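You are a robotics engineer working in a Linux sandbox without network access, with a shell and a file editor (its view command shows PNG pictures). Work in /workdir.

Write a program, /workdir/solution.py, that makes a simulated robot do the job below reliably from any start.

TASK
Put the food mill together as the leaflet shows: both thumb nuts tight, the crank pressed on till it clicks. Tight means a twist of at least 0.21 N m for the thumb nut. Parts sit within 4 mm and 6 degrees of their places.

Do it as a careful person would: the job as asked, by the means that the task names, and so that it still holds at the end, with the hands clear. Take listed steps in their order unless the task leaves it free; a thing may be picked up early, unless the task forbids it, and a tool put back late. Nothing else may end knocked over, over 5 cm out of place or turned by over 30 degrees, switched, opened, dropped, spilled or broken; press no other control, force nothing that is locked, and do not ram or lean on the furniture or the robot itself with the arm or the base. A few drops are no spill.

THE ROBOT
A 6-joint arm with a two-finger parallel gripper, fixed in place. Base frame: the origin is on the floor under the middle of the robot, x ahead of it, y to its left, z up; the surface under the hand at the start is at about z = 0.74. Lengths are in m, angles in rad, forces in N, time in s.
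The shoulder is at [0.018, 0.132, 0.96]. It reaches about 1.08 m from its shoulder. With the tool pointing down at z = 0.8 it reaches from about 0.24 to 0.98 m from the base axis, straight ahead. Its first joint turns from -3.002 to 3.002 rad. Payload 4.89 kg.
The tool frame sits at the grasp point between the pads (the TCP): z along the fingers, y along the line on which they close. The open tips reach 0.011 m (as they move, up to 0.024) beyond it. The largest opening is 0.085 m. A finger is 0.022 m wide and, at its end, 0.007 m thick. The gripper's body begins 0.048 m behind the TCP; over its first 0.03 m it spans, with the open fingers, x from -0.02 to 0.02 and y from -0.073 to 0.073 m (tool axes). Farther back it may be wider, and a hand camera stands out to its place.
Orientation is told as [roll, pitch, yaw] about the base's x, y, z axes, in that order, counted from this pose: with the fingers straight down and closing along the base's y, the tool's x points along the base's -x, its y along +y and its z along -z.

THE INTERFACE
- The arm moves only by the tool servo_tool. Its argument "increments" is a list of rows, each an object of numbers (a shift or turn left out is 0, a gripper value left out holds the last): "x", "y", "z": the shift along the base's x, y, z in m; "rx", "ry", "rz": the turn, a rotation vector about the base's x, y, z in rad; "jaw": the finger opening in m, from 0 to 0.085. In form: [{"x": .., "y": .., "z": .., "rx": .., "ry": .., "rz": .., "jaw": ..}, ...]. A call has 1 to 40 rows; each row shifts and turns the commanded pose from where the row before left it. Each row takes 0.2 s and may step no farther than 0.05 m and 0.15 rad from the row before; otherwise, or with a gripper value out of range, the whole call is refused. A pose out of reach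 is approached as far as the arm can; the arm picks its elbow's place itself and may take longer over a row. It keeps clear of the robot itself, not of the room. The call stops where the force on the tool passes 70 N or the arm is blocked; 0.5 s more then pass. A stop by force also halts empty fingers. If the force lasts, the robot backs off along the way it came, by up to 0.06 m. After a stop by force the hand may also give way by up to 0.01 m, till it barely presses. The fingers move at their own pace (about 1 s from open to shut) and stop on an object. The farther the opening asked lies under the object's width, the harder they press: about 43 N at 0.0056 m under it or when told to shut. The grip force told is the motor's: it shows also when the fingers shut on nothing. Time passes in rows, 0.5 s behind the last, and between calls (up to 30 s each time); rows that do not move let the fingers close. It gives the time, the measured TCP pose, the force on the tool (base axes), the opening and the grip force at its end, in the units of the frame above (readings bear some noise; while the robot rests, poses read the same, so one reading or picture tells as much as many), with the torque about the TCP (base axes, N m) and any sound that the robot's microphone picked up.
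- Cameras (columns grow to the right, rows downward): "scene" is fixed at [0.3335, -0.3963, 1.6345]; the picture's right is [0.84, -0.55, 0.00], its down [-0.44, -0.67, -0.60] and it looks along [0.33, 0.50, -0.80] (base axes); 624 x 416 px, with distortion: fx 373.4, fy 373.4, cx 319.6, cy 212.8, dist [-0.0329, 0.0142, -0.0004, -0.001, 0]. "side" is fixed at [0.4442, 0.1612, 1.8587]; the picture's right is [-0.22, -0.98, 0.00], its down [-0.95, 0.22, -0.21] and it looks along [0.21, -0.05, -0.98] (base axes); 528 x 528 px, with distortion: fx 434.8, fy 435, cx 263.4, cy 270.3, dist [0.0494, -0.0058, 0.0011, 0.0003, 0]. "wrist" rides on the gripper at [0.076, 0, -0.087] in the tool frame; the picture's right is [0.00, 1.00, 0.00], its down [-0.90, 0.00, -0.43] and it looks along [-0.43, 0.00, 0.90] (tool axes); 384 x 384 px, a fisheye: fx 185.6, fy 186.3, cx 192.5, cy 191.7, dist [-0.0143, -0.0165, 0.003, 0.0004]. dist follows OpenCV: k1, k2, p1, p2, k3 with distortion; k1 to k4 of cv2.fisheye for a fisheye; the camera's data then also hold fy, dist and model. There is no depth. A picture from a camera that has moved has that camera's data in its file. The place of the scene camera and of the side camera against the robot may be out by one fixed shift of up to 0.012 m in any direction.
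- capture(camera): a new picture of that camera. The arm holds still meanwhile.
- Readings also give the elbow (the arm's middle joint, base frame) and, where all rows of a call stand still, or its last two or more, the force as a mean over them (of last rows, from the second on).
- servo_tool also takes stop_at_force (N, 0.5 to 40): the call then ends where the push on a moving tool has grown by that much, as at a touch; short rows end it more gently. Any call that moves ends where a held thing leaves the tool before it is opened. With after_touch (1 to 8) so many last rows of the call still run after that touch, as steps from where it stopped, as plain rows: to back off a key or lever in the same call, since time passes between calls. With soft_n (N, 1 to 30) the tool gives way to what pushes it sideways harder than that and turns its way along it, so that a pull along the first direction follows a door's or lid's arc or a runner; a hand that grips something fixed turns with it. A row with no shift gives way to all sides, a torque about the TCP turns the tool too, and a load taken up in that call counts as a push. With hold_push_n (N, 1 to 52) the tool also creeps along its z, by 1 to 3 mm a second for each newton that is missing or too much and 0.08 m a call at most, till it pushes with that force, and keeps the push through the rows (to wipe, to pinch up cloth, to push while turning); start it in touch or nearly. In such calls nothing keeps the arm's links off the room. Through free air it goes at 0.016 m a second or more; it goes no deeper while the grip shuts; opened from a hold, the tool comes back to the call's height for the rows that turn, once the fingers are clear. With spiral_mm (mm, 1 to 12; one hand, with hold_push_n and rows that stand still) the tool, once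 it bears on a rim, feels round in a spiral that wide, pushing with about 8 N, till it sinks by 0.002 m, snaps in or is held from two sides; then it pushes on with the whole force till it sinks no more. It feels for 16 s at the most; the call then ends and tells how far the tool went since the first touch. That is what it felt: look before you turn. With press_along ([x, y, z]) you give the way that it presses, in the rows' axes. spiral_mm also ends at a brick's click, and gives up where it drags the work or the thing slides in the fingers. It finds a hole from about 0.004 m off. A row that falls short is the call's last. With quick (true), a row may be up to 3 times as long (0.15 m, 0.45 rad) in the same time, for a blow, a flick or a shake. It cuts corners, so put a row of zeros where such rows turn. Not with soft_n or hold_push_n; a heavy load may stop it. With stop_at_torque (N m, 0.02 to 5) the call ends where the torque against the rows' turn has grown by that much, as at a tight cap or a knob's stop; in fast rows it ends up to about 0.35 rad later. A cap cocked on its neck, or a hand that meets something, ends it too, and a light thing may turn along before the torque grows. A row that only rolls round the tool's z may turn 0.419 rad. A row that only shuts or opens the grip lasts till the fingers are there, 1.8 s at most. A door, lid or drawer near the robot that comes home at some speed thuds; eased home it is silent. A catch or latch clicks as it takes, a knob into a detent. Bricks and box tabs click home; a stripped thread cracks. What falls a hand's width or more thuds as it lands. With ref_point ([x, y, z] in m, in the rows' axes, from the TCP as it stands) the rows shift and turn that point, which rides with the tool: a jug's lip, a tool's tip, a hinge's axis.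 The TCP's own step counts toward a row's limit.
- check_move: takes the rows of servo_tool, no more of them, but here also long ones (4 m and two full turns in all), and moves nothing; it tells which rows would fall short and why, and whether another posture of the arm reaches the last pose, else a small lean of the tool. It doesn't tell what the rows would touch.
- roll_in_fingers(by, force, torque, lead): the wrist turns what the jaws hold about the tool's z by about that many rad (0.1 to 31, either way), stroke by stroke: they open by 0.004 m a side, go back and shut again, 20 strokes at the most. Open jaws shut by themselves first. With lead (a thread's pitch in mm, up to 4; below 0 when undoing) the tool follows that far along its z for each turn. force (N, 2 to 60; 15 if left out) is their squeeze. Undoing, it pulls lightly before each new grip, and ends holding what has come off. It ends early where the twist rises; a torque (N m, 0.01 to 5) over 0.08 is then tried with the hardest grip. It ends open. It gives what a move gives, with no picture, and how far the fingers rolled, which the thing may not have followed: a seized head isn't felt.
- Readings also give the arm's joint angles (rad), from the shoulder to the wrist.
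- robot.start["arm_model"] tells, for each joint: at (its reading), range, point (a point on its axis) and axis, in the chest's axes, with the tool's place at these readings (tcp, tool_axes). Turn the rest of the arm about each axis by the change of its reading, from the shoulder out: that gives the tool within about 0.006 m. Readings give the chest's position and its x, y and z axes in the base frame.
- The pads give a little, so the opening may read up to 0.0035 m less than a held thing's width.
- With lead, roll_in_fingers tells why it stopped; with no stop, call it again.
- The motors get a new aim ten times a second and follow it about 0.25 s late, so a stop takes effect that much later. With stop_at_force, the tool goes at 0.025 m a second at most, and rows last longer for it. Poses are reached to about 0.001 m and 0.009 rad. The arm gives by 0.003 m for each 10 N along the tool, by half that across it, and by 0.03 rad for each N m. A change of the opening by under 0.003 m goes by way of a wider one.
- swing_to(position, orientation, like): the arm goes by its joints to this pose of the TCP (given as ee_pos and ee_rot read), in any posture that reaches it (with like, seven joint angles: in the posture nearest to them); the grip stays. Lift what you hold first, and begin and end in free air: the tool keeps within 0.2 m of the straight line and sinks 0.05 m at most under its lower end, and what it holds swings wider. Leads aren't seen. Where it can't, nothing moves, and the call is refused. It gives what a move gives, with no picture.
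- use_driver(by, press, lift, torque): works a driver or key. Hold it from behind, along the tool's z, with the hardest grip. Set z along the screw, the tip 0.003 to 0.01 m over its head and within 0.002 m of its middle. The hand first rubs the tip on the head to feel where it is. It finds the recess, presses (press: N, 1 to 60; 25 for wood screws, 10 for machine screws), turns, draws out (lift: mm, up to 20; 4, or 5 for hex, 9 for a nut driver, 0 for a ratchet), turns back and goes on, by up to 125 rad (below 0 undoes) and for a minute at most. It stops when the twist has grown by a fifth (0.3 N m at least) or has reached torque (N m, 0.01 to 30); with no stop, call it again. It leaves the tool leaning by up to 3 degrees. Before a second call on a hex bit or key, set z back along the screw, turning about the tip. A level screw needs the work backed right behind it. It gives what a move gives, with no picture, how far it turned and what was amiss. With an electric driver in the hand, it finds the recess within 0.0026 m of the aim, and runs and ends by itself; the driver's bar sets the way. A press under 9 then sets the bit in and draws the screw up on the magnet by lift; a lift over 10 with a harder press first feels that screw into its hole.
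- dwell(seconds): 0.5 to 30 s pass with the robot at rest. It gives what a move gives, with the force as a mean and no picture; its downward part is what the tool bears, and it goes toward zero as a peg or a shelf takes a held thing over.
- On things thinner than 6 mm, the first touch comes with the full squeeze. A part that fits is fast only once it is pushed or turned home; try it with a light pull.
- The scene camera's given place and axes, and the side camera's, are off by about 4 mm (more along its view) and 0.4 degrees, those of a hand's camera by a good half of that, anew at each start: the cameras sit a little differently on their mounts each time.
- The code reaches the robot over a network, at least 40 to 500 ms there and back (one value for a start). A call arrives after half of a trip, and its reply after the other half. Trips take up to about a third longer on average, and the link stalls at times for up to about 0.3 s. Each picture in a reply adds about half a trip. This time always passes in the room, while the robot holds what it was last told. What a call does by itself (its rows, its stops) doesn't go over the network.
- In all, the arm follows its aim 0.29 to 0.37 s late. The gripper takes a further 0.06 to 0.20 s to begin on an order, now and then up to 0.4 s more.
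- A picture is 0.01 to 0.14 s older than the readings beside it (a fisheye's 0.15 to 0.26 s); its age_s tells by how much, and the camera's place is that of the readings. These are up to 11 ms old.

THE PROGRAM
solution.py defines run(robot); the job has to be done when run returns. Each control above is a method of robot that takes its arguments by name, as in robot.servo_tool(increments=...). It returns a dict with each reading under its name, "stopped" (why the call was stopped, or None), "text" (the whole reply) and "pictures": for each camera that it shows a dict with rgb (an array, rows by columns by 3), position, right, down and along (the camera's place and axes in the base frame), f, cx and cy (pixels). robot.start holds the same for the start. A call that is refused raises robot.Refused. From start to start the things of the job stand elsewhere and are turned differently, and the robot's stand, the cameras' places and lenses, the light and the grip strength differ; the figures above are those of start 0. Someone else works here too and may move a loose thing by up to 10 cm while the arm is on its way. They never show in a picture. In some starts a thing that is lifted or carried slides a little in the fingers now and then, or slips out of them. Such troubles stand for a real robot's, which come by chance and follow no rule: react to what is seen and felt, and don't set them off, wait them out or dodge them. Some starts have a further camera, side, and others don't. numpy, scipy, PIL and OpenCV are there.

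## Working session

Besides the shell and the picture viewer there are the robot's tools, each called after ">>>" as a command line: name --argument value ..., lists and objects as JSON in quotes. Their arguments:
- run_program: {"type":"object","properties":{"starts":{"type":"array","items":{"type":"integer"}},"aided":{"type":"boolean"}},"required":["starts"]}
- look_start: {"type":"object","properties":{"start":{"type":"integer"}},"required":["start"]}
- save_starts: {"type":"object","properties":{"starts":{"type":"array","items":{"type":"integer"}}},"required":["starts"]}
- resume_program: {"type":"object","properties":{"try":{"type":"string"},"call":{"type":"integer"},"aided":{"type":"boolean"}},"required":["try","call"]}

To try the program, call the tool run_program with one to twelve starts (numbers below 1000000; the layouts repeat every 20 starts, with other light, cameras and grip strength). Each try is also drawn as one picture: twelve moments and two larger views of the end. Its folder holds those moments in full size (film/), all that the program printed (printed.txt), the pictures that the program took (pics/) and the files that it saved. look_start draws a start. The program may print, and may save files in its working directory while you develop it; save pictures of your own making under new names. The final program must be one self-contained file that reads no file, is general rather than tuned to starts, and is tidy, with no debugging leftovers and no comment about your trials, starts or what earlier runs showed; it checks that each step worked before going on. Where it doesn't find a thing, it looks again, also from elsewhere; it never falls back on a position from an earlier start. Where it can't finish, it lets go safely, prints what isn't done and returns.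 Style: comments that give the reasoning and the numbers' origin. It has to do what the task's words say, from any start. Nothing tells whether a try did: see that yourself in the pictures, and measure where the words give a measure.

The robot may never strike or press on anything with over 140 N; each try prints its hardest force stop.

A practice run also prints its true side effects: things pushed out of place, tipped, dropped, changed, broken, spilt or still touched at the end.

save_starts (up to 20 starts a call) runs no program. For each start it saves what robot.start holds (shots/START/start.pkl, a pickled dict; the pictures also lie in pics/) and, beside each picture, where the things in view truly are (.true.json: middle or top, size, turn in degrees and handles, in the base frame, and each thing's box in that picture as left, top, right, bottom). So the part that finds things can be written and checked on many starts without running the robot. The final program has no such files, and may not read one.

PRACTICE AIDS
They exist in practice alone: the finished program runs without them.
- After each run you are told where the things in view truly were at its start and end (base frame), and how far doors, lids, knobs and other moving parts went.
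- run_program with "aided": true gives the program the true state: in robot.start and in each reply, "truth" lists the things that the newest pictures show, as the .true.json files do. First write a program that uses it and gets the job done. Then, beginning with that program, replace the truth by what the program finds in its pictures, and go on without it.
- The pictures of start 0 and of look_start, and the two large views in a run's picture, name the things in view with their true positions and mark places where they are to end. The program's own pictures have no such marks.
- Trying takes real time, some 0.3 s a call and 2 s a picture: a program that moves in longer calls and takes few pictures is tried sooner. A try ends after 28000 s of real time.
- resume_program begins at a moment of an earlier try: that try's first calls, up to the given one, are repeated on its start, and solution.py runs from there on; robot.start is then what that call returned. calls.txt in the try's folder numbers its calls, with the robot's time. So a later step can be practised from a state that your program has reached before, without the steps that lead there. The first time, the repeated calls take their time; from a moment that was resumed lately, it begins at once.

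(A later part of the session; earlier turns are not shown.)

```bash
cd /workdir && ls && ls src dev old && cat dev/build.sh && wc -l src/*.py && mkdir -p old/src_g && cp src/*.py old/src_g/
```

```text
__pycache__
dev
old
pics
runs
shots
solution.py
src
start0
v
dev:
Ms.pkl
ba.py
base0.py
brief.sh
build.sh
cam0.py
common.py
disccases.pkl
e1.py
e2.py
e3.py
e4.py
e5.py
e6.py
e7.py
e8.py
e9.py
ed.py
env.py
f1.py
f2.py
f3.py
g1.py
g2.py
g3.py
g4.py
gt.pkl
gt.py
k1.py
k2.py
k3.py
k4.py
k5.py
m1.py
m2.py
m3.py
m4.py
m5.py
meas.py
n1.py
n2.py
n3.py
n4.py
n5.py
nutcases.pkl
o1
o2
pb.py
pb2.py
pb3.py
rolls.py
seg.sh
spy.py
t1.py
t10.py
t2.py
t3.py
t4.py
t5.py
t6.py
t7.py
t8.py
x_006_start13.npy
x_006_start6.npy

old:
solution_dev_c.py
src_a
src_b
src_c
src_d
src_e
src_f

src:
00_head.py
10_shape.py
20_parts.py
30_view.py
50_arm.py
60_bench.py
65_eyes.py
70_hands.py
80_job.py
#!/bin/bash
# build.sh [extra python line]
cd /workdir; (cat src/*.py dev/spy.py; echo "$1") > solution.py; python3 -m py_compile solution.py && echo built
   82 src/00_head.py
  184 src/10_shape.py
  237 src/20_parts.py
  325 src/30_view.py
  169 src/50_arm.py
  170 src/60_bench.py
  207 src/65_eyes.py
  186 src/70_hands.py
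  326 src/80_job.py
 1886 total
```

```bash
cd /workdir && cat src/00_head.py src/10_shape.py src/20_parts.py
```

```text
"""Puts the food mill together in the leaflet's order.

Every part has a small solid model. It is found by matching the model's outline
and colours in pictures of the hand camera, gripped, measured again in the
fingers, set in its place by touch, and then checked by sight and by feel.

Poses are 4 x 4 matrices in the base frame. Units are m, rad, N and s, except
in the models, which are drawn in mm.
"""
import itertools

import cv2
import numpy as np
from scipy import ndimage
from scipy.spatial import cKDTree
from scipy.spatial.transform import Rotation

MM = 0.001
DEG = np.pi / 180
X, Y, Z = np.eye(3)


# ---------------------------------------------------------------- geometry

def turn(vector):
    return cv2.Rodrigues(np.asarray(vector, float))[0]


def turn_vector(rotation):
    return Rotation.from_matrix(rotation).as_rotvec()


def unit(v):
    v = np.asarray(v, float)
    return v / (np.linalg.norm(v, axis=-1, keepdims=True) + 1e-12)


def norm(v):
    return np.linalg.norm(v, axis=-1)


def angle_between(a, b):
    return np.arctan2(norm(np.cross(a, b)), np.dot(a, b))


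def swing(a, b):
    """The shortest rotation that takes direction a to direction b."""
    return turn(unit(np.cross(a, b)) * angle_between(a, b))


def pose(position=(0, 0, 0), rotation=np.eye(3)):
    matrix = np.eye(4)
    matrix[:3, :3], matrix[:3, 3] = rotation, position
    return matrix


def spin(vector):
    return pose(rotation=turn(vector))


def inverse(matrix):
    return pose(-matrix[:3, :3].T @ matrix[:3, 3], matrix[:3, :3].T)


def apply(matrix, points):
    return np.asarray(points) @ matrix[:3, :3].T + matrix[:3, 3]


def raised(matrix, height):
    return pose(Z * height) @ matrix


def heading(v):
    return np.arctan2(v[1], v[0])


def tilt_of(matrix):
    return angle_between(matrix[:3, 2], Z)


FINGERS_DOWN = turn(Y * np.pi)


# ------------------------------------------------------------------ models

STEEL, BLACK, RED, CREAM, WOOD, ANY = range(6)
SKETCH_EDGES, SKETCH_SPOTS = 48, 16


def lathe(profile, paint, sides=32, x=0.0, y=0.0):
    """A turned piece; (radius, height) runs anticlockwise round its section."""
    angles = (np.arange(sides) + 0.5) * 2 * np.pi / sides
    rings = [np.c_[x + r * np.cos(angles), y + r * np.sin(angles), np.full(sides, z)]
             for r, z in profile]
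    return np.array(rings), paint


def cylinder(radius, low, high, paint, **where):
    return lathe([(0, low), (radius, low), (radius, high), (0, high)], paint, **where)


def hole(radius, low, high, paint, x):
    """The two edges of a drilled hole; the plate round it stays solid."""
    lip = radius + 0.01
    return lathe([(lip, high), (radius, high), (radius, low), (lip, low)], paint, 16, x)


def block(xs, ys, zs, paint):
    corners = np.array([(xs[0], ys[0]), (xs[1], ys[0]), (xs[1], ys[1]), (xs[0], ys[1])], float)
    middle = np.tile(corners.mean(0), (4, 1))
    layers = [(middle, zs[0]), (corners, zs[0]), (corners, zs[1]), (middle, zs[1])]
    return np.array([np.c_[ring, np.full(4, z)] for ring, z in layers]), paint


def spread(weights, count):
    """Picks count items evenly by weight; gives their indices and the fraction into each."""
    total = np.cumsum(weights)
    marks = (np.arange(count) + 0.5) / count * total[-1]
    index = np.searchsorted(total, marks)
    return index, 1 - (total[index] - marks) / weights[index]


class Shape:
    """A solid of pieces, each a stack of closed rings, that tells how it looks from a point."""

    def __init__(self, pieces):
        self.pieces = pieces
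        quads, paints, edges, sides = [], [], [], []
        for rings, paint in pieces:
            ring = rings * MM
            ahead = np.roll(ring, -1, 1)
            quad = np.stack([ring[:-1], ahead[:-1], ahead[1:], ring[1:]], 2)
            face = len(paints) + np.arange(quad.shape[0] * quad.shape[1]).reshape(quad.shape[:2])
            quads.append(quad.reshape(-1, 4, 3))
            paints += [paint] * face.size
            edges += [np.stack([ring[1:-1], ahead[1:-1]], 2), np.stack([ring[:-1], ring[1:]], 2)]
            sides += [np.stack([face[:-1], face[1:]], 2), np.stack([np.roll(face, 1, 1), face], 2)]
        quads = np.concatenate(quads)
        self.edges = np.concatenate([e.reshape(-1, 2, 3) for e in edges])
        self.sides = np.concatenate([s.reshape(-1, 2) for s in sides])
        self.middles = quads.mean(1)
        self.normals = unit(np.cross(quads[:, 2] - quads[:, 0], quads[:, 3] - quads[:, 1]))
        self.sharp = self.normals[self.sides].prod(1).sum(1) < np.cos(55 * DEG)

        triangles = np.concatenate([quads[:, [0, 1, 2]], quads[:, [0, 2, 3]]])
        area = norm(np.cross(triangles[:, 1] - triangles[:, 0], triangles[:, 2] - triangles[:, 0])) / 2
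        self.triangles = triangles[area > 3e-8]
        # About one point to each 3 mm square: fine enough for clearances of a few mm.
        index, _ = spread(area, int(np.clip(area.sum() / (3 * MM) ** 2, 400, 9000)))
        shares = np.random.default_rng(0).dirichlet(np.ones(3), len(index))
        self.skin = np.einsum('nk,nkd->nd', shares, triangles[index])
        self.skin_normals = self.normals[index % len(quads)]
        self.skin_paints = np.array(paints)[index % len(quads)]

        self.corners = np.unique(quads.reshape(-1, 3).round(5), axis=0)
        self.centre = (self.corners.min(0) + self.corners.max(0)) / 2
        self.radius = norm(self.corners - self.centre).max()
        self.tree, self.sketches = cKDTree(self.skin), {}

    def depths(self, points):
        """How deep points lie under the skin; below 0 if they are outside, or not within 8 mm of it."""
        distances, nearest = self.tree.query(points, 3, distance_upper_bound=8 * MM)
        nearest = nearest.clip(0, len(self.skin) - 1)
        depths = ((self.skin[nearest] - points[:, None]) * self.skin_normals[nearest]).sum(2).min(1)
        return np.where(distances[:, 2] < np.inf, depths, -1)

    def unhidden(self, points, eye):
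        """Which points no face covers. A face must be 0.8 mm nearer, so that none hides its own edge."""
        a, b, c = np.moveaxis(self.triangles - eye, 1, 0)
        duals = np.stack([np.cross(b, c), np.cross(c, a), np.cross(a, b)])
        volume = (a * duals[0]).sum(1)
        front = volume < -1e-13
        duals = (duals[:, front] / volume[front, None]).astype(np.float32)
        rays = (points - eye - 0.8 * MM * unit(points - eye)).astype(np.float32)
        u, v, w = duals @ rays.T
        return ~((np.minimum(np.minimum(u, v), w) > -1e-4) & (u + v + w > 1)).any(0)

    def outline(self, eye, count):
        """Points and directions on the silhouette and the sharp edges that show from eye."""
        facing = (((eye - self.middles) * self.normals).sum(1) > 0)[self.sides]
        edges = self.edges[(facing[:, 0] != facing[:, 1]) | (self.sharp & facing.any(1))]
        along = edges[:, 1] - edges[:, 0]
        rays = edges.mean(1) - eye
        index, share = spread(norm(np.cross(along, rays)) / norm(rays) ** 2, count)
        points = edges[index, 0] + share[:, None] * along[index]
        shown = self.unhidden(points, eye)
        return points[shown], unit(along[index[shown]])

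    def surface(self, eye, count):
        """Points that show from eye, with their paints."""
        frontal = (unit(eye - self.skin) * self.skin_normals).sum(1)
        index, _ = spread(np.maximum(frontal - 0.2, 0), count)
        index = index[self.unhidden(self.skin[index], eye)]
        return self.skin[index], self.skin_paints[index]

    def sketch(self, direction):
        """A coarse look from a direction of whole numbers: rows of point, edge direction, paint."""
        if direction not in self.sketches:
            eye = self.centre + max(0.27, 2 * self.radius) * unit(np.add(direction, (0.01, 0.02, 0.03)))
            points, along = self.outline(eye, 2 * SKETCH_EDGES)
            spots, paints = self.surface(eye, 2 * SKETCH_SPOTS)
            edges = np.c_[points, along, np.zeros(len(points))]
            spots = np.c_[spots, np.zeros_like(spots), paints]
            self.sketches[direction] = np.vstack([edges[spread(np.ones(len(edges)), SKETCH_EDGES)[0]],
                                                  spots[spread(np.ones(len(spots)), SKETCH_SPOTS)[0]]])
        return self.sketches[direction]


def joined(placed):
    """One shape out of (shape, pose) pairs."""
    return Shape([(apply(at, rings * MM) / MM, paint)
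                  for shape, at in placed for rings, paint in shape.pieces])


def tip_reach(opening):
    """How far the finger tips lie beyond the TCP.

    They swing on links 57.5 mm long, which gives the stated 11 mm open and 24 mm shut.
    """
    return np.sqrt(0.0575 ** 2 - (opening / 2 - 0.0057) ** 2) - 0.033


def hand_boxes(opening):
    """The hand as boxes (low and high corner, tool frame): the two pads come first."""
    half, tip = opening / 2, tip_reach(opening)
    finger = np.array([
        [(-0.011, half, tip - 0.038), (0.011, half + 0.0075, tip)],                  # pad
        [(-0.008, half + 0.007, tip - 0.04), (0.008, half + 0.0135, tip - 0.005)],   # its backing
        [(-0.019, half + 0.002, tip - 0.06), (0.019, half + 0.018, tip - 0.038)],    # knuckle
        [(-0.014, half + 0.012, tip - 0.075), (0.014, half + 0.034, tip - 0.043)],   # outer link
        [(-0.02, half / 2 + 0.002, -0.08), (0.02, half / 2 + 0.022, tip - 0.055)],   # inner link
        [(-0.014, 0.02, -0.095), (0.014, 0.062 + 0.26 * half, tip - 0.07)]])         # drive link
    body = np.array([
        [(-0.021, -0.04, -0.09), (0.021, 0.04, -0.063)],      # palm
        [(-0.041, -0.041, -0.3), (0.041, 0.041, -0.09)],      # flange and wrist
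        [(-0.063, -0.017, -0.135), (-0.03, 0.017, -0.088)],   # box opposite the camera
        [(0.03, -0.017, -0.135), (0.1, 0.017, -0.079)]])      # camera and its bracket
    pairs = np.stack([finger, np.sort(finger * (1, -1, 1), axis=1)], 1).reshape(-1, 2, 3)
    return np.concatenate([pairs, body])


class PadEdges:
    """The edges of the pads' dark facings, 1 mm thick, that the hand camera sees (tool frame)."""

    def __init__(self, opening):
        corners = np.array([(-11, 0, -25), (-11, 0, 0), (-11, 0, 0), (11, 0, 0), (11, 1, 0), (11, 1, -30)]) * MM
        corners += (0, opening / 2 + 0.2 * MM, tip_reach(opening) - 0.7 * MM)
        self.edges = np.vstack([corners, corners * (1, -1, 1)]).reshape(-1, 2, 3)

    def outline(self, _eye, count):
        along = self.edges[:, 1] - self.edges[:, 0]
        index, share = spread(norm(along), count)
        return self.edges[index, 0] + (0.1 + 0.8 * share[:, None]) * along[index], unit(along[index])


def box_corners(boxes):
    picks = np.array(list(itertools.product((0, 1), repeat=3)))
    return boxes[:, picks, np.arange(3)]


def room_round(hand, opening, points):
    """The least gap between the hand and the points; below 0 if one is inside it."""
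    boxes, local = hand_boxes(opening), apply(inverse(hand), points)
    local = local[norm(local + Z * 0.13) < 0.2]
    return np.maximum(boxes[:, :1] - local, local - boxes[:, 1:]).max(-1).min(initial=1)


# The sizes are measured on close pictures of the parts. Rounded edges are drawn
# sharp, half a millimetre inside, which is where they show. Each origin is the
# middle of the part's underside.
POST_X, STUD_TOP, RING_TOP, BOSS_TOP, SHAFT_TOP, EAR_HEIGHT, HUB_TOP = 90, 166, 17.5, 18, 99, 61, 22.8


def stand_pieces():
    pieces = [block((-114.5, 114.5), (-74.6, 74.6), (2, 13), RED),
              lathe([(42.4, 14), (42.4, RING_TOP), (38.5, RING_TOP), (38.5, 14), (38.49, 14)], RED, 48)]
    for x in (-POST_X, POST_X):
        pieces += [lathe([(13.6, 13), (8.9, 26), (8.9, 130), (0, 130)], RED, 24, x),
                   lathe([(3.9, 130), (3.9, 164.5), (2.4, STUD_TOP), (0, STUD_TOP)], STEEL, 16, x)]
    return pieces


def bowl_pieces():
    return [lathe([(0, 0), (34.1, 0), (36.5, 7.5), (43.3, 12), (50.6, 17.7), (55.3, 24.2), (58.3, 36),
                   (60.5, 47), (62.4, 50.4), (58.4, 51.7), (56.5, 46), (54.6, 36), (52, 25),
                   (41, 14), (30, 8), (0, 8)], CREAM, 40)]


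def hopper_pieces():
    pieces = [lathe([(40.1, 3), (40.1, 0), (49.7, 0), (49.7, 11.3), (66.6, 64.8), (66.4, 65.4), (65.8, 65.8),
                     (65.1, 65.8), (64.3, 65.4), (63.9, 64.8), (47.5, 11.3), (47.5, 3.9), (40.1, 3.9), (40.1, 3)],
                    ANY, 48)]
    for side in (-1, 1):
        pieces += [block(sorted((side * 66, side * 104.5)), (-13.6, 13.6), (EAR_HEIGHT, 65.2), STEEL),
                   hole(5.2, EAR_HEIGHT, 65.2, STEEL, side * POST_X)]
    return pieces


def disc_pieces():
    return [cylinder(44.5, 0, 2.8, STEEL, sides=48),
            lathe([(10.01, 2.8), (10, 2.8), (10, BOSS_TOP), (4.5, BOSS_TOP), (4.5, 2.8)], BLACK, 24)]


def rotor_pieces():
    pieces = [lathe([(0, 0), (4, 0), (4, 13), (11.8, 13), (11.8, 26), (5, 26), (5, 97.2),
                     (3.4, SHAFT_TOP), (0, SHAFT_TOP)], STEEL, 24)]
    for start in (0, 180):
        # A blade climbs 22.8 mm over 150 degrees; its end rings shrink to a point to close it.
        shares = np.r_[0, np.linspace(0, 1, 6), 1]
        rings = np.array([[turn(Z * (start + 150 * s) * DEG) @ (r, 0, 0.8 + 22.8 * s + h)
                           for r, h in ((12, 0), (12, 1.5), (41.1, 1.5), (41.1, 0))] for s in shares])
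        rings[0], rings[-1] = rings[0].mean(0), rings[-1].mean(0)
        pieces.append((rings, ANY))
    return pieces


def bar_pieces():
    return [block((-104.6, 104.6), (-13.6, 13.6), (0.5, 9.7), RED), hole(6.1, 0.5, 9.7, RED, 0),
            hole(5, 0.5, 9.7, RED, -POST_X), hole(5, 0.5, 9.7, RED, POST_X)]


def nut_pieces():
    """Drawn round: its ten flats depart from that by under half a millimetre."""
    return [lathe([(4.6, 5), (13.8, 5), (13.8, 17), (4.6, 17), (4.6, 5)], BLACK),
            lathe([(4.6, 5), (4.6, 0), (9.3, 0), (9.3, 5)], BLACK)]


def crank_pieces():
    return [lathe([(5.5, 15), (5.5, 0), (10.9, 0), (10.9, HUB_TOP), (0, HUB_TOP)], STEEL, 24),
            block((8, 65.4), (-6.3, 6.3), (17, 20.9), STEEL),
            lathe([(7.2, 20.9), (11.9, 45), (10.7, 51.5), (8.7, 55.4), (0, 55.8)], WOOD, 24, 58)]


def leaflet_pieces():
    """A card 420 mm wide that leans back by 28 degrees, to a height of 265 mm."""
    rings, paint = block((0, 1.5), (-210, 210), (0, 300), CREAM)
    return [(rings @ turn(Y * 28 * DEG).T, paint)]


def peg_pieces():
    """The pegs and rests for the small parts, as they stand on their board."""
    return [lathe([(10.5, 10), (10.5, 28), (4.5, 28), (4.5, 10)], WOOD, 16, 20, 75),
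            cylinder(5, 10, 22, WOOD, sides=16, x=45, y=-20), block((30, 60), (-82, -74), (10, 28), WOOD),
            block((100, 150), (-64, -56), (10, 24), WOOD), block((100, 150), (56, 64), (10, 24), WOOD)]


def dish_pieces():
    """A saucer, drawn out to 90 by 290 mm."""
    rings, paint = lathe([(0, 0), (22, 0), (30, 14.5), (27.5, 16), (20, 4), (0.1, 4), (0, 4)], CREAM, 24)
    return [(rings + np.sign(rings) * (15, 115, 0), paint)]


class Grasp:
    """A way to hold a part: where the finger tips end (mm), where they point and along what they close.

    Where shutting moves the part, start tells how the hand is put to it before that.
    """

    def __init__(self, tips, pointing, closing, width, play, cost=0.0, start=None):
        self.width, self.opening, self.cost = width * MM, (width + 2 * play) * MM, cost
        self.tips = np.multiply(tips, MM)
        self.hand = pose(self.tips - pointing * tip_reach(self.width),
                         np.column_stack([np.cross(closing, pointing), closing, pointing]))
        self.start = (start or self).hand


def rim_grasps(radius, height, slope, width, bearings):
    """One finger inside a flaring wall and one outside, both along the wall."""
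    return [Grasp(turn(Z * bearing * DEG) @ (radius, 0, height), -frame[:, 2], side * frame[:, 0], width, 11)
            for bearing in bearings for side in (-1, 1)
            for frame in [turn(Z * bearing * DEG) @ turn(Y * slope * DEG)]]


def pinch_grasps(middle, depth, width, bearings, leans, play=8, cost=0.0):
    """Across an upright piece, the tips depth beyond its middle; the hand may lean about the closing line."""
    grasps = []
    for bearing, lean in itertools.product(bearings, leans):
        closing = turn(Z * bearing * DEG) @ X
        pointing = turn(closing * lean * DEG) @ -Z
        # A leaning finger, 22 mm wide, is drawn back so that its corner goes no lower.
        short = min(11 * abs(np.sin(lean * DEG)), max(depth - 3, 0))
        grasps.append(Grasp(middle + pointing * (depth - short), pointing, closing, width, play,
                            cost + min(abs(lean), 90) / 15))
    return grasps


def flat_grasps(tips, width, leans):
    """Across a flat piece, from either edge, for a part that lies on its side."""
    return [Grasp(np.multiply(tips, (1, side, 1)), turn(Z * lean * DEG) @ Y * side, Z * flip, width, 7)
            for side, flip, lean in itertools.product((-1, 1), (-1, 1), leans)]


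def knob_grasps():
    """Aslant across the knob, which is the only way to turn the crank up from its side.

    The pads are set off by 5 mm, so that they reach well round it before their lower corner meets the table.
    """
    return [Grasp((58, 0, 45) + frame @ (0, -5 * side, -5.5), -frame[:, 2], flip * frame[:, 0], 24, 7, 2.5 + lean / 15)
            for side, flip, bearing, lean in itertools.product((-1, 1), (-1, 1), (-10, 0, 10), (30, 40, 50, 60))
            for frame in [turn(Z * bearing * DEG) @ turn(X * side * lean * DEG)]]


def upturned_grasps(tips, width, play, leans):
    """From all round, for a part that lies upside down. The hand leans, so that it can turn it by over 90 degrees."""
    return [Grasp(frame @ tips, frame @ turn(X * lean * DEG) @ Z, flip * frame[:, 0], width, play)
            for frame, lean, flip in itertools.product(lying((0, 0, 18)), leans, (-1, 1))]


def scoop_grasps():
    """For the upturned disc, which stands on its boss and is wider than the fingers open.

    Wide open and leaning by 48 degrees, one finger fits under the rim, and tips it up as the hand shuts.
    """
    return [Grasp(frame @ (0, 35, 1.4), -frame[:, 1], flip * Z, 6, 39.5,
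                  start=Grasp(frame @ (0, 1.4, -12.8), leaning[:, 2], flip * leaning[:, 1], 6, 39.5))
            for frame, flip in itertools.product(lying((0, 0, 18)), (-1, 1))
            for leaning in [frame @ turn(X * 48 * DEG)]]


def lying(*poses):
    """Rotations of a part from (lean, bearing of its low side, number of headings)."""
    return np.array([turn(Z * 2 * np.pi * k / count) @ turn(turn(Z * bearing * DEG) @ Y * lean * DEG)
                     for lean, bearing, count in poses for k in range(count)])


class Kind:
    """A kind of part: its model, how it may lie (usual, or fallen over) and how to hold it.

    Let go in one of the standing rotations, it settles the right way up.
    """

    def __init__(self, name, pieces, usual, fallen=(), grasps=(), standing=((0, 0, 12),)):
        self.name, self.shape, self.grasps = name, Shape(pieces), grasps
        self.usual, self.anyhow, self.standing = lying(*usual), lying(*usual, *fallen), lying(*standing)

    def odds(self, at):
        """A part is taken to have fallen over only where that matches clearly better."""
        return 1.0 if abs(np.arccos(self.usual[:, 2, 2]) - tilt_of(at)).min() < 15 * DEG else 0.85

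    def lookalikes(self, _at):
        """Other poses that look nearly like this one."""
        return []


class NutKind(Kind):
    """An upturned nut shows every edge of an upright one, and its boss besides.

    Both poses match it alike, so it counts as upturned unless that matches a fifth worse.
    """

    def odds(self, at):
        return 1.1 - 0.1 * at[2, 2]

    def lookalikes(self, at):
        return [at @ pose(Z * 22 * MM, turn(X * np.pi))]


LEANS = (0, -15, 15, -30, 30, -45, 45, -60, 60, -90, 90, -120, 120, -150, 150)
STAND = Kind('stand', stand_pieces(), [(0, 0, 45)])
LEAFLET = Kind('leaflet', leaflet_pieces(), [(0, 0, 144)])
PLANK = Kind('board', [block((-164.5, 164.5), (-139.5, 139.5), (0, 10), WOOD)], [(0, 0, 144)])
DISH = Kind('dish', dish_pieces(), [(0, 0, 45)])
PEGS = Shape(peg_pieces())
BOWL = Kind('bowl', bowl_pieces(), [(0, 0, 1), (8, 0, 8), (15, 0, 16)], [(30, 0, 24), (180, 0, 1)],
            rim_grasps(55.5, 32, 12, 5.5, range(0, 360, 20)) + upturned_grasps((0, -8, -0.5), 71, 7, (40,)),
            [(0, 0, 12)] + [(85, b, 8) for b in range(10, 360, 20)])
HOPPER = Kind('hopper', hopper_pieces(), [(0, 0, 45), (10, 0, 48), (10, 90, 48)],
              [(25, b, 48) for b in (30, 90, 150)] + [(72, b, 48) for b in range(45, 136, 15)] + [(180, 0, 45)],
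              # With an ear right under the camera, both ears' holes can be seen.
              [grasp for grasp in rim_grasps(58.3, 42, 17.5, 3.7, [ear + b for ear in (0, 180) for b in (-45, -35, 35, 45)])
               if grasp.hand[0, 0] * grasp.tips[0] > 0]
              + flat_grasps((-85, 8, 63), 5, LEANS[:7]) + flat_grasps((85, 8, 63), 5, LEANS[:7])
              + upturned_grasps((45, 0, 6), 9.6, 8, (-45, 45)),
              [(0, 0, 12), (30, 90, 12), (30, -90, 12)])
DISC = Kind('sieve disc', disc_pieces(), [(0, 0, 1), (10, 0, 8), (22, 0, 16)], [(156, 0, 24), (180, 0, 1)],
            pinch_grasps((0, 0, 11.5), 6, 20, range(0, 360, 20), LEANS[:5]) + scoop_grasps(),
            [(0, 0, 12)] + [(45, b, 8) for b in range(10, 360, 20)])
ROTOR = Kind('rotor', rotor_pieces(), [(0, 0, 23), (13, 60, 24), (13, 90, 24), (13, 120, 24)],
             [(lean, b, 36) for lean in (35, 112) for b in range(0, 180, 30)],
             pinch_grasps((0, 0, 80), 16, 10, range(0, 360, 20), LEANS[:9], 11)
             + pinch_grasps((0, 0, 56), 16, 10, range(0, 360, 20), LEANS[7:13], 8, cost=2),
             [(0, 0, 12)] + [(32, b, 8) for b in range(0, 360, 30)])
BAR = Kind('bridge bar', bar_pieces(), [(0, 0, 45)], [(90, 90, 45), (8, 0, 72)],
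           pinch_grasps((0, 0, 5), 8, 28, (-90, 90), LEANS[:5])
           + pinch_grasps((0, 0, 5), 3, 28, (-90, 90), (0,), cost=1)
           + [grasp for x in (-30, 30) for grasp in pinch_grasps((x, 0, 5), 3, 28, (-90, 90), (0,), cost=4)]
           + flat_grasps((0, -3, 5), 10, (0,)),
           [(0, 0, 12), (45, 90, 12), (45, -90, 12)])
NUT = NutKind('thumb nut', nut_pieces(), [(0, 0, 1), (20, 0, 8), (47, 0, 16), (90, 0, 24)],
              [(135, 0, 16), (160, 0, 8), (180, 0, 1)],
              pinch_grasps((0, 0, 11), 7, 27, range(0, 360, 30), LEANS, 6)
              + pinch_grasps((0, 0, 11), 0, 27, range(0, 360, 30), LEANS[:3], 6, cost=2.5)
              # Upturned, its grip lies flat on the table, and the tips must stay higher.
              + pinch_grasps((0, 0, 7), 2.5, 27, range(0, 360, 30), (-150, 150), 6)
              + pinch_grasps((0, 0, 7), 7, 27, range(0, 360, 30), (180,), 6))
CRANK = Kind('crank', crank_pieces(), [(3, 0, 48), (16, 0, 48), (27, 0, 48), (81, 88, 48), (81, -88, 48)],
             [(lean, b, 24) for lean in (45, 75, 105, 135, 165) for b in range(0, 360, 45)],
             pinch_grasps((0, 0, 13), 9, 22, (-90, 90), LEANS[:7], 7)
             + pinch_grasps((0, 0, 13), 0, 22, (-90, 90), LEANS[:5], 7, cost=2)
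             + pinch_grasps((26, 0, 19), 6, 12.6, (-90, 90), LEANS[:7], 7, cost=2.5)
             + pinch_grasps((58, 0, 44), 7, 24, range(0, 360, 20), LEANS, 7, cost=3.5)
             + knob_grasps() + flat_grasps((28, 3.5, 19), 5.5, LEANS[:3]), [(16, 0, 12)])
```

```bash
cd /workdir && cat src/30_view.py src/50_arm.py
```

```text
# ------------------------------------------------------------------ seeing

def sample(image, pixels, method=cv2.INTER_LINEAR):
    """The image's values at an n x m x 2 array of pixel positions."""
    return cv2.remap(image, np.ascontiguousarray(pixels, np.float32), None, method)


class View:
    """One picture with its camera. mount is the camera's true pose in its stated frame."""

    def __init__(self, picture, mount=None, hand=None, opening=None):
        self.picture, self.rgb, self.hand, self.opening = picture, picture['rgb'], hand, opening
        axes = np.column_stack([picture[k] for k in ('right', 'down', 'along')])
        self.stated = pose(picture['position'], Rotation.from_matrix(axes).as_matrix())
        self.mount = np.eye(4) if mount is None else mount
        self.focal = np.array([picture['f'], picture.get('fy', picture['f'])])
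        self.middle = np.array([picture['cx'], picture['cy']])
        self.dist = np.array(picture.get('dist', np.zeros(5)), float)
        self.fisheye = picture.get('model') == 'fisheye'

        self.usable = np.zeros(self.rgb.shape[:2], np.uint8)
        self.usable[3:-3, 3:-3] = 1
        if self.fisheye:
            rows, columns = np.indices(self.usable.shape)
            self.usable[np.hypot(columns - self.middle[0], rows - self.middle[1]) > self.middle.min() - 7] = 0
        if hand is not None:
            for corners in box_corners(hand_boxes(opening)[:-3]):
                self.cover(apply(hand, corners))
        # Lenses blur light, not pixel values, so edges are placed in linear light (power 2.2).
        # Their strength is judged in tones (power 0.7), so that edges on black parts count too.
        self.exposure = np.median(self.rgb[self.usable > 0].max(1))
        relative = np.float32((self.rgb + 4.0) / self.exposure)
        self.light_slopes, self.slopes = ([cv2.Scharr(image, -1, *order, scale=1 / 32) for order in ((1, 0), (0, 1))]
                                          for image in (relative ** 2.2, 100 * relative ** 0.7))
        self.chart = None
        self.load, self.screens = [], []   # (shape, pose) of what the hand holds and of other things in the way

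    @property
    def frame(self):
        return self.stated @ self.mount

    @property
    def eye(self):
        return self.frame[:3, 3]

    def project(self, points):
        x, y, z = np.moveaxis(apply(inverse(self.frame), points), -1, 0)
        k = self.dist
        if self.fisheye:
            r = np.hypot(x, y) + 1e-12
            t = np.arctan2(r, z)
            s = np.minimum(t * t, 2.0)
            gain = t * (1 + s * (k[0] + s * (k[1] + s * (k[2] + s * k[3])))) / r
            flat = [x * gain, y * gain]
        else:
            x, y = x / np.maximum(z, 1e-3), y / np.maximum(z, 1e-3)
            s = np.minimum(x * x + y * y, 2.0)
            gain = 1 + s * (k[0] + s * (k[1] + s * k[4]))
            flat = [x * gain + 2 * k[2] * x * y + k[3] * (s + 2 * x * x),
                    y * gain + 2 * k[3] * x * y + k[2] * (s + 2 * y * y)]
        return np.stack(flat, -1) * self.focal + self.middle

    def project_with_slope(self, points):
        """Pixels (n x 2) and how they move per metre along the base's axes (n x 3 x 2)."""
        pixels = self.project(points[:, None] + 1e-4 * np.eye(4, 3))
        return pixels[:, 3], (pixels[:, :3] - pixels[:, 3:]) / 1e-4

    def shows(self, pixels):
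        columns, rows = np.moveaxis(np.round(pixels).astype(int), -1, 0)
        height, width = self.usable.shape
        return self.usable[rows.clip(0, height - 1), columns.clip(0, width - 1)] > 0

    def unscreened(self, shape, points):
        """Which points of a shape are not behind another thing."""
        shown = np.ones(len(points), bool)
        for other, at in self.load + self.screens:
            if other is not shape:
                shown &= other.unhidden(apply(inverse(at), points), apply(inverse(at), self.eye))
        return shown

    def cover(self, points):
        """Rules out the pixels behind a convex thing, with 2 pixels to spare."""
        hull = cv2.convexHull(np.round(self.project(points)).astype(np.int32))
        cv2.fillConvexPoly(self.usable, hull, 0)
        cv2.polylines(self.usable, [hull], True, 0, 3)
        self.chart = None

    def paints(self, rgb):
        """How well colours suit each paint, from 0 to 1 along a last axis.

        The limits are log ratios, wide enough for the cameras' colour casts: wood
        has a red-to-blue ratio of 0.5 to 0.8 and steel one under 0.3, red paint
        a red-to-green ratio over 0.5, and black is half as bright as the room.
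        """
        def ramp(values, none, full):
            return np.clip((values - none) / (full - none), 0, 1)

        red, green, blue = np.moveaxis(np.log((rgb.astype(np.float32) + 4) / np.float32(self.exposure)), -1, 0)
        warmth, redness, light = red - blue, red - green, np.maximum(np.maximum(red, green), blue)
        grey = ramp(warmth, 0.55, 0.33) * ramp(redness, -0.2, -0.08)
        return np.stack([grey,
                         ramp(light, -0.15, -0.5) * ramp(abs(redness), 0.4, 0.22),
                         ramp(redness, 0.38, 0.55),
                         grey * ramp(light, -0.45, -0.05),
                         ramp(warmth, 0.35, 0.55) * ramp(redness, 0.6, 0.45),
                         ramp(redness, 0.6, 0.45) * ramp(redness, -0.25, -0.1)], -1)

    def charts(self):
        """Pictures, one under the other, of the nearness to an edge in 8 directions and of the paints."""
        if self.chart is None:
            strongest = np.hypot(*self.slopes).argmax(2)[..., None]
            dx, dy = (np.take_along_axis(s, strongest, 2)[..., 0] for s in self.slopes)
            edge = cv2.Canny(np.int16(dx * 50), np.int16(dy * 50), 45 * EDGE_GRAIN, 80 * EDGE_GRAIN, L2gradient=True)
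            edge, direction = (edge > 0) & (self.usable > 0), np.arctan2(dx, -dy)
            layers = []
            for k in range(8):
                alike = edge & (abs(np.sin(direction - k * np.pi / 8)) < np.sin(22 * DEG))
                layers.append(np.exp(-0.5 * (cv2.distanceTransform(np.uint8(~alike), cv2.DIST_L2, 3).clip(0, 20) / 2) ** 2))
            layers = np.concatenate([layers, np.moveaxis(self.paints(self.rgb), -1, 0)])
            layers[:, self.usable == 0] = UNSEEN
            self.chart = np.uint8(255 * np.vstack(layers))
        return self.chart

    def match_edges(self, shape, at, count, reach):
        """Pairs the model's outline with the picture's edges within about reach pixels.

        Gives for each outline point its place, the pixels it moves across the edge
        per metre, the way to the edge in pixels, and the edge's clearness (0 to 1).
        """
        points, along = shape.outline(apply(inverse(at), self.eye), count)
        points, along = apply(at, points), along @ at[:3, :3].T
        pixels, slope = self.project_with_slope(points)
        shown = self.shows(pixels) & self.unscreened(shape, points)
        points, along, pixels, slope = points[shown], along[shown], pixels[shown], slope[shown]
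        if not len(points):
            return points, points, np.zeros(0), np.zeros(0)
        tangent = unit(np.einsum('nk,nkd->nd', along, slope))
        normal = tangent[:, ::-1] * (1, -1)
        steps = np.arange(-np.ceil(2.2 * reach) - 1, np.ceil(2.2 * reach) + 1.1, 0.5)
        line = pixels[:, None] + steps[:, None] * normal[:, None]
        light, tone = (np.stack([sample(s, line, cv2.INTER_CUBIC) for s in slopes], -1)
                       for slopes in (self.light_slopes, self.slopes))
        rise, across, lengthwise = (norm(np.einsum('nscd,nd->nsc', slopes, way))
                                    for slopes, way in ((light, normal), (tone, normal), (tone, tangent)))
        before, here, after = rise[:, :-2], rise[:, 1:-1], rise[:, 2:]
        peak = (here > before) & (here >= after) & self.shows(line[:, 1:-1])
        offset = steps[1:-1] + 0.25 * (after - before) / np.maximum(2 * here - before - after, 1e-9) * peak
        strength = np.maximum(across - 1.5 * lengthwise, 0)[:, 1:-1]
        clear = peak * strength ** 2 / (strength ** 2 + EDGE_GRAIN ** 2)
        best = (clear * strength ** 0.25 * np.exp(-0.5 * (offset / reach) ** 2)).argmax(1)
        each = np.arange(len(best))
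        return points, np.einsum('nkd,nd->nk', slope, normal), offset[each, best], clear[each, best]


# Tone steps per pixel below this are mostly the camera's grain or the wood's figure.
EDGE_GRAIN = 1.5
# A hidden point counts about as much as a chance match.
UNSEEN = 0.4
# How far a fit may leave its guess before that costs as much as a pixel: shifts, then turns.
FREE = np.r_[[0.01] * 3, [0.3] * 3]
LEVEL = np.r_[0.01, 0.01, 0.01, 1e-5, 1e-5, 0.3]
SLIDING = np.r_[0.01, 0.01, 1e-5, 1e-5, 1e-5, 0.3]
# Between the pads a part can slide along the tool's x and z, and pivot about its y.
PINCHED = np.r_[1.5 * MM, 0.3 * MM, 1 * MM, 0.02, 0.1, 0.03]


def nudged(at, about, step):
    return pose(about + step[:3]) @ spin(step[3:6]) @ pose(-about) @ at


def robust_step(matches, reach, prior, gone):
    """A least-squares step from (rows, misses, weights) triples; far misses count ever less."""
    rows, misses, weights = (np.concatenate(column) for column in zip(*matches))
    step = np.zeros(len(prior))
    for scale in reach * np.array([1, 0.7, 0.5, 0.5]):
        weighted = rows.T * (weights / (1 + ((misses - rows @ step) / scale) ** 2))
        step = np.linalg.solve(weighted @ rows + prior, weighted @ misses - prior @ gone)
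    return step


def fit(shape, at, views, reaches=(4, 3, 2, 1.5, 1, 1), slack=FREE, count=260, pivot=None):
    """Moves a model till its outline lies on the edges of all views.

    slack weighs the shift and turn from the guess, in the frame pivot (else at the
    model's centre, in its axes).
    """
    guess = at
    pivot = guess @ pose(shape.centre) if pivot is None else pivot
    axes = np.kron(np.eye(2), pivot[:3, :3].T) / slack[:, None]
    for reach in reaches:
        about = apply(at @ inverse(guess), pivot[:3, 3])
        matches = [(np.c_[slope, np.cross(points - about, slope)], miss, clear)
                   for points, slope, miss, clear in (view.match_edges(shape, at, count, reach) for view in views)]
        gone = np.r_[about - pivot[:3, 3], turn_vector(at[:3, :3] @ guess[:3, :3].T)]
        at = nudged(at, about, robust_step(matches, reach, axes.T @ axes, gone))
    return at


def fit_mount(shape, at, views):
    """Corrects the common mount of hand views in place, and gives the pose of a level model in them.

    The model, seen from far apart, tells how the camera is turned. The open pads,
    which stand out in the mean of all pictures, tell where it sits.
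    """
    first, mount = views[0], views[0].mount
    mean = np.mean([view.rgb ** 2.2 for view in views], 0) ** (1 / 2.2)
    fingers = View(dict(first.picture, rgb=mean), mount)
    # The model stays level; the mount is said to be off by some 2.5 mm and 0.25 degrees.
    prior = np.diag(np.r_[LEVEL, np.repeat([2.5 * MM, 0.25 * DEG], 3)] ** -2.0)
    for reach in (4, 3, 2, 2, 1.5, 1, 1, 1):
        matches = []
        for view in views + [fingers]:
            seen = (PadEdges(first.opening), first.hand) if view is fingers else (shape, at)
            points, slope, miss, clear = view.match_edges(*seen, 500, reach)
            rows = np.c_[slope, np.cross(points - at[:3, 3], slope)] * (view is not fingers)
            axes = view.frame[:3, :3]
            matches.append((np.c_[rows, -slope @ axes, -np.cross(points - view.eye, slope) @ axes], miss, clear))
        step = robust_step(matches, reach, prior, np.r_[np.zeros(6), mount[:3, 3], turn_vector(mount[:3, :3])])
        at = nudged(at, at[:3, 3], step)
        mount[:] = mount @ pose(step[6:9], turn(step[9:]))
    return at


def edge_agreement(shape, at, views, count=260, least=0.2):
    """The share of the outline that lies on an edge of the pictures, to about a pixel.

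    Where less than the share least of it shows, the rest counts as a chance match.
    """
    hits = [clear * np.exp(-0.5 * miss ** 2)
            for _, _, miss, clear in (view.match_edges(shape, at, count, 1) for view in views)]
    hits = np.concatenate(hits + [[UNSEEN]])
    missing = max(0, least * count * len(views) - len(hits))
    return (hits.sum() + UNSEEN * missing) / (len(hits) + missing)


def paint_agreement(shape, at, views):
    """How well the pictures' colours suit the model's paints, from 0 to 1."""
    marks = [[UNSEEN]]
    for view in views:
        points, paints = shape.surface(apply(inverse(at), view.eye), 60)
        points = apply(at, points)
        pixels = view.project(points)
        if len(pixels):
            suits = view.paints(sample(view.rgb, pixels[None])[0])[np.arange(len(paints)), paints]
            marks.append(suits[view.shows(pixels) & view.unscreened(shape, points)])
    return np.concatenate(marks).mean()


def agreement(shape, at, views):
    return edge_agreement(shape, at, views, least=0.45) * paint_agreement(shape, at, views)


def nearest_views(views, point, count):
    """The views that show a point largest."""
    showing = [view for view in views if view.shows(view.project(point))]
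    return sorted(showing, key=lambda view: norm(view.eye - point) / view.focal[0])[:count]


def scan(shape, rotations, centres, shifts, views):
    """Rough scores of a model for each rotation (with its centre) at each small shift."""
    edges = paints = 0
    shifts = np.c_[np.ones(len(shifts)), shifts].T.astype(np.float32)
    for view in views:
        # Directions of view are rounded to some 11 degrees, so that few sketches are needed.
        directions = np.round(5 * np.einsum('aij,ai->aj', rotations, unit(view.eye - centres))).astype(int)
        sketch = np.array([shape.sketch(tuple(d)) for d in directions.tolist()])
        points = (sketch[..., :3] - shape.centre) @ rotations.transpose(0, 2, 1) + centres[:, None]
        along = (sketch[..., 3:6] @ rotations.transpose(0, 2, 1)).reshape(-1, 3)
        pixels, slope = view.project_with_slope(points.reshape(-1, 3))
        du, dv = np.einsum('nk,nkd->dn', along, slope)
        layer = (np.round(np.arctan2(dv, du) / (np.pi / 8)) % 8).reshape(len(sketch), -1)
        layer[:, SKETCH_EDGES:] = 8 + sketch[:, SKETCH_EDGES:, 6]
        u, v = (np.c_[pixels[:, k], slope[..., k]].astype(np.float32) @ shifts for k in (0, 1))
        height = view.rgb.shape[0]
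        v = v.clip(0, height - 1) + np.float32(height * layer.reshape(-1, 1))
        marks = cv2.remap(view.charts(), u, v, cv2.INTER_NEAREST, borderMode=cv2.BORDER_REPLICATE)
        marks = marks.reshape(len(sketch), -1, shifts.shape[1])
        edges = edges + marks[:, :SKETCH_EDGES].sum(1, dtype=np.uint16) / SKETCH_EDGES
        paints = paints + marks[:, SKETCH_EDGES:].sum(1, dtype=np.uint16) / SKETCH_SPOTS
    return edges * paints / (255 * len(views)) ** 2


TILE = 0.06


def lattice(half, step, heights=(0.0,)):
    """Points a step apart on a level square about the origin."""
    line = np.arange(-half + step / 2, half, step)
    return np.array(list(itertools.product(line, line, heights)))


def search(shape, rotations, tiles, views, tries=40, slack=FREE):
    """Finds a model that rests, in one of the rotations, on one of the tiles.

    All places are scored roughly, and the most promising are fitted.
    Gives (agreement, pose) pairs, the best first.
    """
    shifts = lattice(TILE / 2, 5 * MM)
    heights = -((shape.corners - shape.centre) @ rotations[:, 2].T).min(0)
    # Each tile gives a lead for each attitude, or for each 24 of its headings.
    attitudes = np.split(np.arange(len(rotations)), 1 + np.flatnonzero(norm(np.diff(rotations[:, 2], axis=0)) > 1e-6))
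    batches = [same[first:first + 24] for same in attitudes for first in range(0, len(same), 24)]
    leads = []
    for tile in tiles:
        near = nearest_views(views, tile + Z * heights[0], 3)
        for batch in batches if near else []:
            centres = tile + heights[batch, None] * Z
            scores = scan(shape, rotations[batch], centres, shifts, near)
            k, shift = np.unravel_index(scores.argmax(), scores.shape)
            # A place that few views show matches by chance more easily.
            leads.append((scores[k, shift] * (0.7 + 0.1 * len(near)),
                          pose(centres[k] + shifts[shift], rotations[batch][k]) @ pose(-shape.centre)))
    leads.sort(key=lambda lead: -lead[0])
    # Each better lead close by takes 3 percent off, so that one cluttered spot can't use up all tries.
    centres = np.array([apply(at, shape.centre) for _, at in leads[:15 * tries]])
    promise = [leads[k][0] * 0.97 ** (norm(centres[:k] - centre) < TILE).sum() for k, centre in enumerate(centres)]
    found = []
    for k in np.argsort(promise)[::-1][:tries]:
        near = nearest_views(views, centres[k], 4)
        if near:
            at = fit(shape, leads[k][1], near, (3, 3, 2, 2, 1.5, 1, 1), slack, 160)
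            found.append((agreement(shape, at, near) * min(1, 0.6 + 0.2 * len(near)), at))
    return sorted(found, key=lambda lead: -lead[0])


# ------------------------------------------------------------------ moving

class Setback(Exception):
    """A step did not work out as it was tried."""


ROW_KEYS = ('x', 'y', 'z', 'rx', 'ry', 'rz')
OPEN = 0.085
# Rows of standing still before a picture: the arm follows late, and the picture is up to 0.26 s old.
REST = 2


def between(a, b, share):
    rotation = turn(share * turn_vector(b[:3, :3] @ a[:3, :3].T)) @ a[:3, :3]
    return pose(a[:3, 3] + share * (b[:3, 3] - a[:3, 3]), rotation)


def gap(a, b):
    """The distance and the angle between two poses."""
    return norm(b[:3, 3] - a[:3, 3]), norm(turn_vector(b[:3, :3] @ a[:3, :3].T))


def straight(a, b, step=0.04):
    """The poses of a straight move, one to a row (whose limits are 0.05 m and 0.15 rad)."""
    distance, angle = gap(a, b)
    count = int(max(1, np.ceil(distance / step), np.ceil(angle / min(0.14, 14 * step))))
    return [between(a, b, (k + 1) / count) for k in range(count)]


class Arm:
    """Keeps the commanded pose (aim) beside the measured one (pose), and knows the arm's reach."""

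    def __init__(self, robot):
        self.robot = robot
        start, model = robot.start, robot.start['arm_model']
        chest = pose(start['chest position'], np.transpose(start['chest axes']))
        self.joints = [k for k, axis in enumerate(model['axis']) if norm(axis) > 0.5]
        self.axes = unit(np.array(model['axis'])[self.joints]) @ chest[:3, :3].T
        self.points = apply(chest, np.array(model['point'])[self.joints])
        self.zero = np.array(model['at'])[self.joints]
        self.limits = np.array(model['range'])[self.joints]
        self.tool = chest @ pose(model['tcp'], Rotation.from_matrix(np.transpose(model['tool_axes'])).as_matrix())
        self.base = self.points[0] * (1, 1, 0)
        self.mount = np.eye(4)
        self.sounds = ''
        self.read(start)
        self.reset_aim()

    def reset_aim(self):
        self.aim, self.readings = self.pose, 1

    def read(self, reply):
        self.pose = pose(reply['ee_pos'], Rotation.from_euler('xyz', reply['ee_rot']).as_matrix() @ FINGERS_DOWN)
        self.angles = np.array(reply['joint angles'])[self.joints]
        self.force, self.torque = np.array(reply.get('mean force', reply['wrist_force'])), np.array(reply['ft_torque'])
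        self.opening = reply['grip_width']
        self.sounds += ''.join(line for line in reply['text'].splitlines() if line.startswith('heard'))
        return reply

    def forward(self, angles):
        """The tool's pose at these joint angles, and the joints' axes and points."""
        frame, axes, points = np.eye(4), [], []
        for axis, point, angle in zip(self.axes, self.points, angles - self.zero):
            axes.append(frame[:3, :3] @ axis)
            points.append(apply(frame, point))
            rotation = turn(axis * angle)
            frame = frame @ pose(point - rotation @ point, rotation)
        return frame @ self.tool, np.array(axes), np.array(points)

    def solve(self, target):
        """The joint angles (elbow up) that reach a pose well inside the joints' ranges, or None."""
        angles = self.zero.copy()
        angles[0] += heading(target[:3, 3] - self.base) - heading(self.tool[:3, 3] - self.base)
        for _ in range(25):
            # The last joint only rolls the tool, so the first five are solved for its place and axis.
            tool, axes, points = self.forward(angles)
            miss = np.r_[target[:3, 3] - tool[:3, 3], 0.3 * (target[:3, 2] - tool[:3, 2])]
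            if norm(miss) < 3e-4:
                break
            slope = np.c_[np.cross(axes, tool[:3, 3] - points), 0.3 * np.cross(axes, tool[:3, 2])][:5]
            step = np.linalg.solve(slope @ slope.T + 1e-5 * np.eye(5), slope @ miss)
            angles[:5] += step / max(1, abs(step).max() / 0.4)
        else:
            return None
        roll = angles[5] + heading(tool[:3, :3].T @ target[:3, 0])
        angles[5] = (roll + np.pi) % (2 * np.pi) - np.pi
        # A nearly straight elbow or wrist moves the tool poorly in one direction.
        spare = np.array([0.05, 0.05, 0.2, 0.05, 0.05, 0.06])
        inside = (angles > self.limits[:, 0] + spare) & (angles < self.limits[:, 1] - spare)
        return angles if inside.all() and abs(np.sin(angles[4])) > 0.3 else None

    def outward(self, position):
        return unit((position - self.base) * (1, 1, 0))

    def upright(self, position, yaw=0.0):
        """Fingers straight down; at a yaw of 0 the camera is on the robot's side."""
        return pose(position, turn(Z * (heading(self.outward(position)) + yaw)) @ FINGERS_DOWN)

    def sweep(self, target):
        """Poses from the aim to the target, on which the tool rolls the way round that the last joint allows."""
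        start, last = self.aim, self.solve(target)
        lean = turn_vector(swing(start[:3, 2], target[:3, 2]))
        roll = heading((turn(lean) @ start[:3, :3]).T @ target[:3, 0])
        if last is not None:
            change = last - self.angles
            roll += 2 * np.pi * np.round((change[5] - change[0] - roll) / (2 * np.pi))
        shift = target[:3, 3] - start[:3, 3]
        count = int(max(2, np.ceil(norm(shift) / 0.035), np.ceil(np.hypot(norm(lean), roll) / 0.135)))
        return [pose(start[:3, 3] + s * shift, turn(s * lean) @ start[:3, :3] @ turn(Z * s * roll))
                for s in np.linspace(0, 1, count + 1)]

    def follow(self, poses, jaw=None, rest=0, **options):
        """Runs through the poses, then stands for rest rows. Tells whether it got to the end."""
        rows = []
        for target in poses:
            # Rounded here, so that the aim kept is the very one that the robot adds up.
            step = np.r_[target[:3, 3] - self.aim[:3, 3],
                         turn_vector(target[:3, :3] @ self.aim[:3, :3].T)].round(4)
            self.aim = pose(self.aim[:3, 3] + step[:3], turn(step[3:]) @ self.aim[:3, :3])
            rows.append(dict(zip(ROW_KEYS, step.tolist())))
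        rows += [{'z': 0.0} for _ in range(rest)]
        if jaw is not None:
            rows[0]['jaw'] = float(np.clip(jaw, 0, OPEN))
        for first in range(0, len(rows), 40):
            reply = self.read(self.robot.servo_tool(increments=rows[first:first + 40], **options))
            if reply['stopped'] or 'short' in reply['text']:
                self.reset_aim()
                return False
        if poses and rest and norm(self.force[:2]) < 1.5 and abs(self.force[2]) < 3.5:
            # In free air the tool ends anywhere within a millimetre of the true aim, so the readings are averaged.
            self.readings = min(self.readings + 1, 3)
            self.aim = between(self.aim, self.pose, 1 / self.readings)
        return True

    def move(self, target, step=0.04, **options):
        return self.follow(straight(self.aim, target, step), **options)

    def feel(self, target, force, step=0.01):
        """Goes straight to a pose, unless the push grows by force first. Tells whether it got there."""
        start, readings = self.aim, self.readings
        if self.move(target, step, rest=REST, stop_at_force=force):
            return True
        way = target[:3, 3] - start[:3, 3]
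        self.aim = between(start, target, np.clip((self.pose - start)[:3, 3] @ way / (way @ way + 1e-12), 0, 1))
        self.readings = readings
        self.follow([], rest=REST)
        return False

    def grip(self, opening):
        self.follow([], jaw=opening, rest=REST)

    def roll(self, angle, **options):
        """Screws what is between the fingers. Tells whether they rolled all the way."""
        reply = self.read(self.robot.roll_in_fingers(by=angle, **options))
        self.reset_aim()
        return not reply['stopped']

    def twist(self, angle):
        """Rolls the downward tool a little, and gives the torque against that.

        The hand yields by a third of what a side force bends the arm, so that it follows the thing's own axis.
        """
        self.move(pose(0.05 * MM * self.force * (1, 1, 0)) @ self.aim @ spin(Z * angle))
        return self.torque[2]

    def look(self, camera='wrist'):
        picture = self.robot.capture(camera=camera)['pictures'][camera]
        return View(picture, self.mount, self.pose, self.opening) if camera == 'wrist' else View(picture)
```

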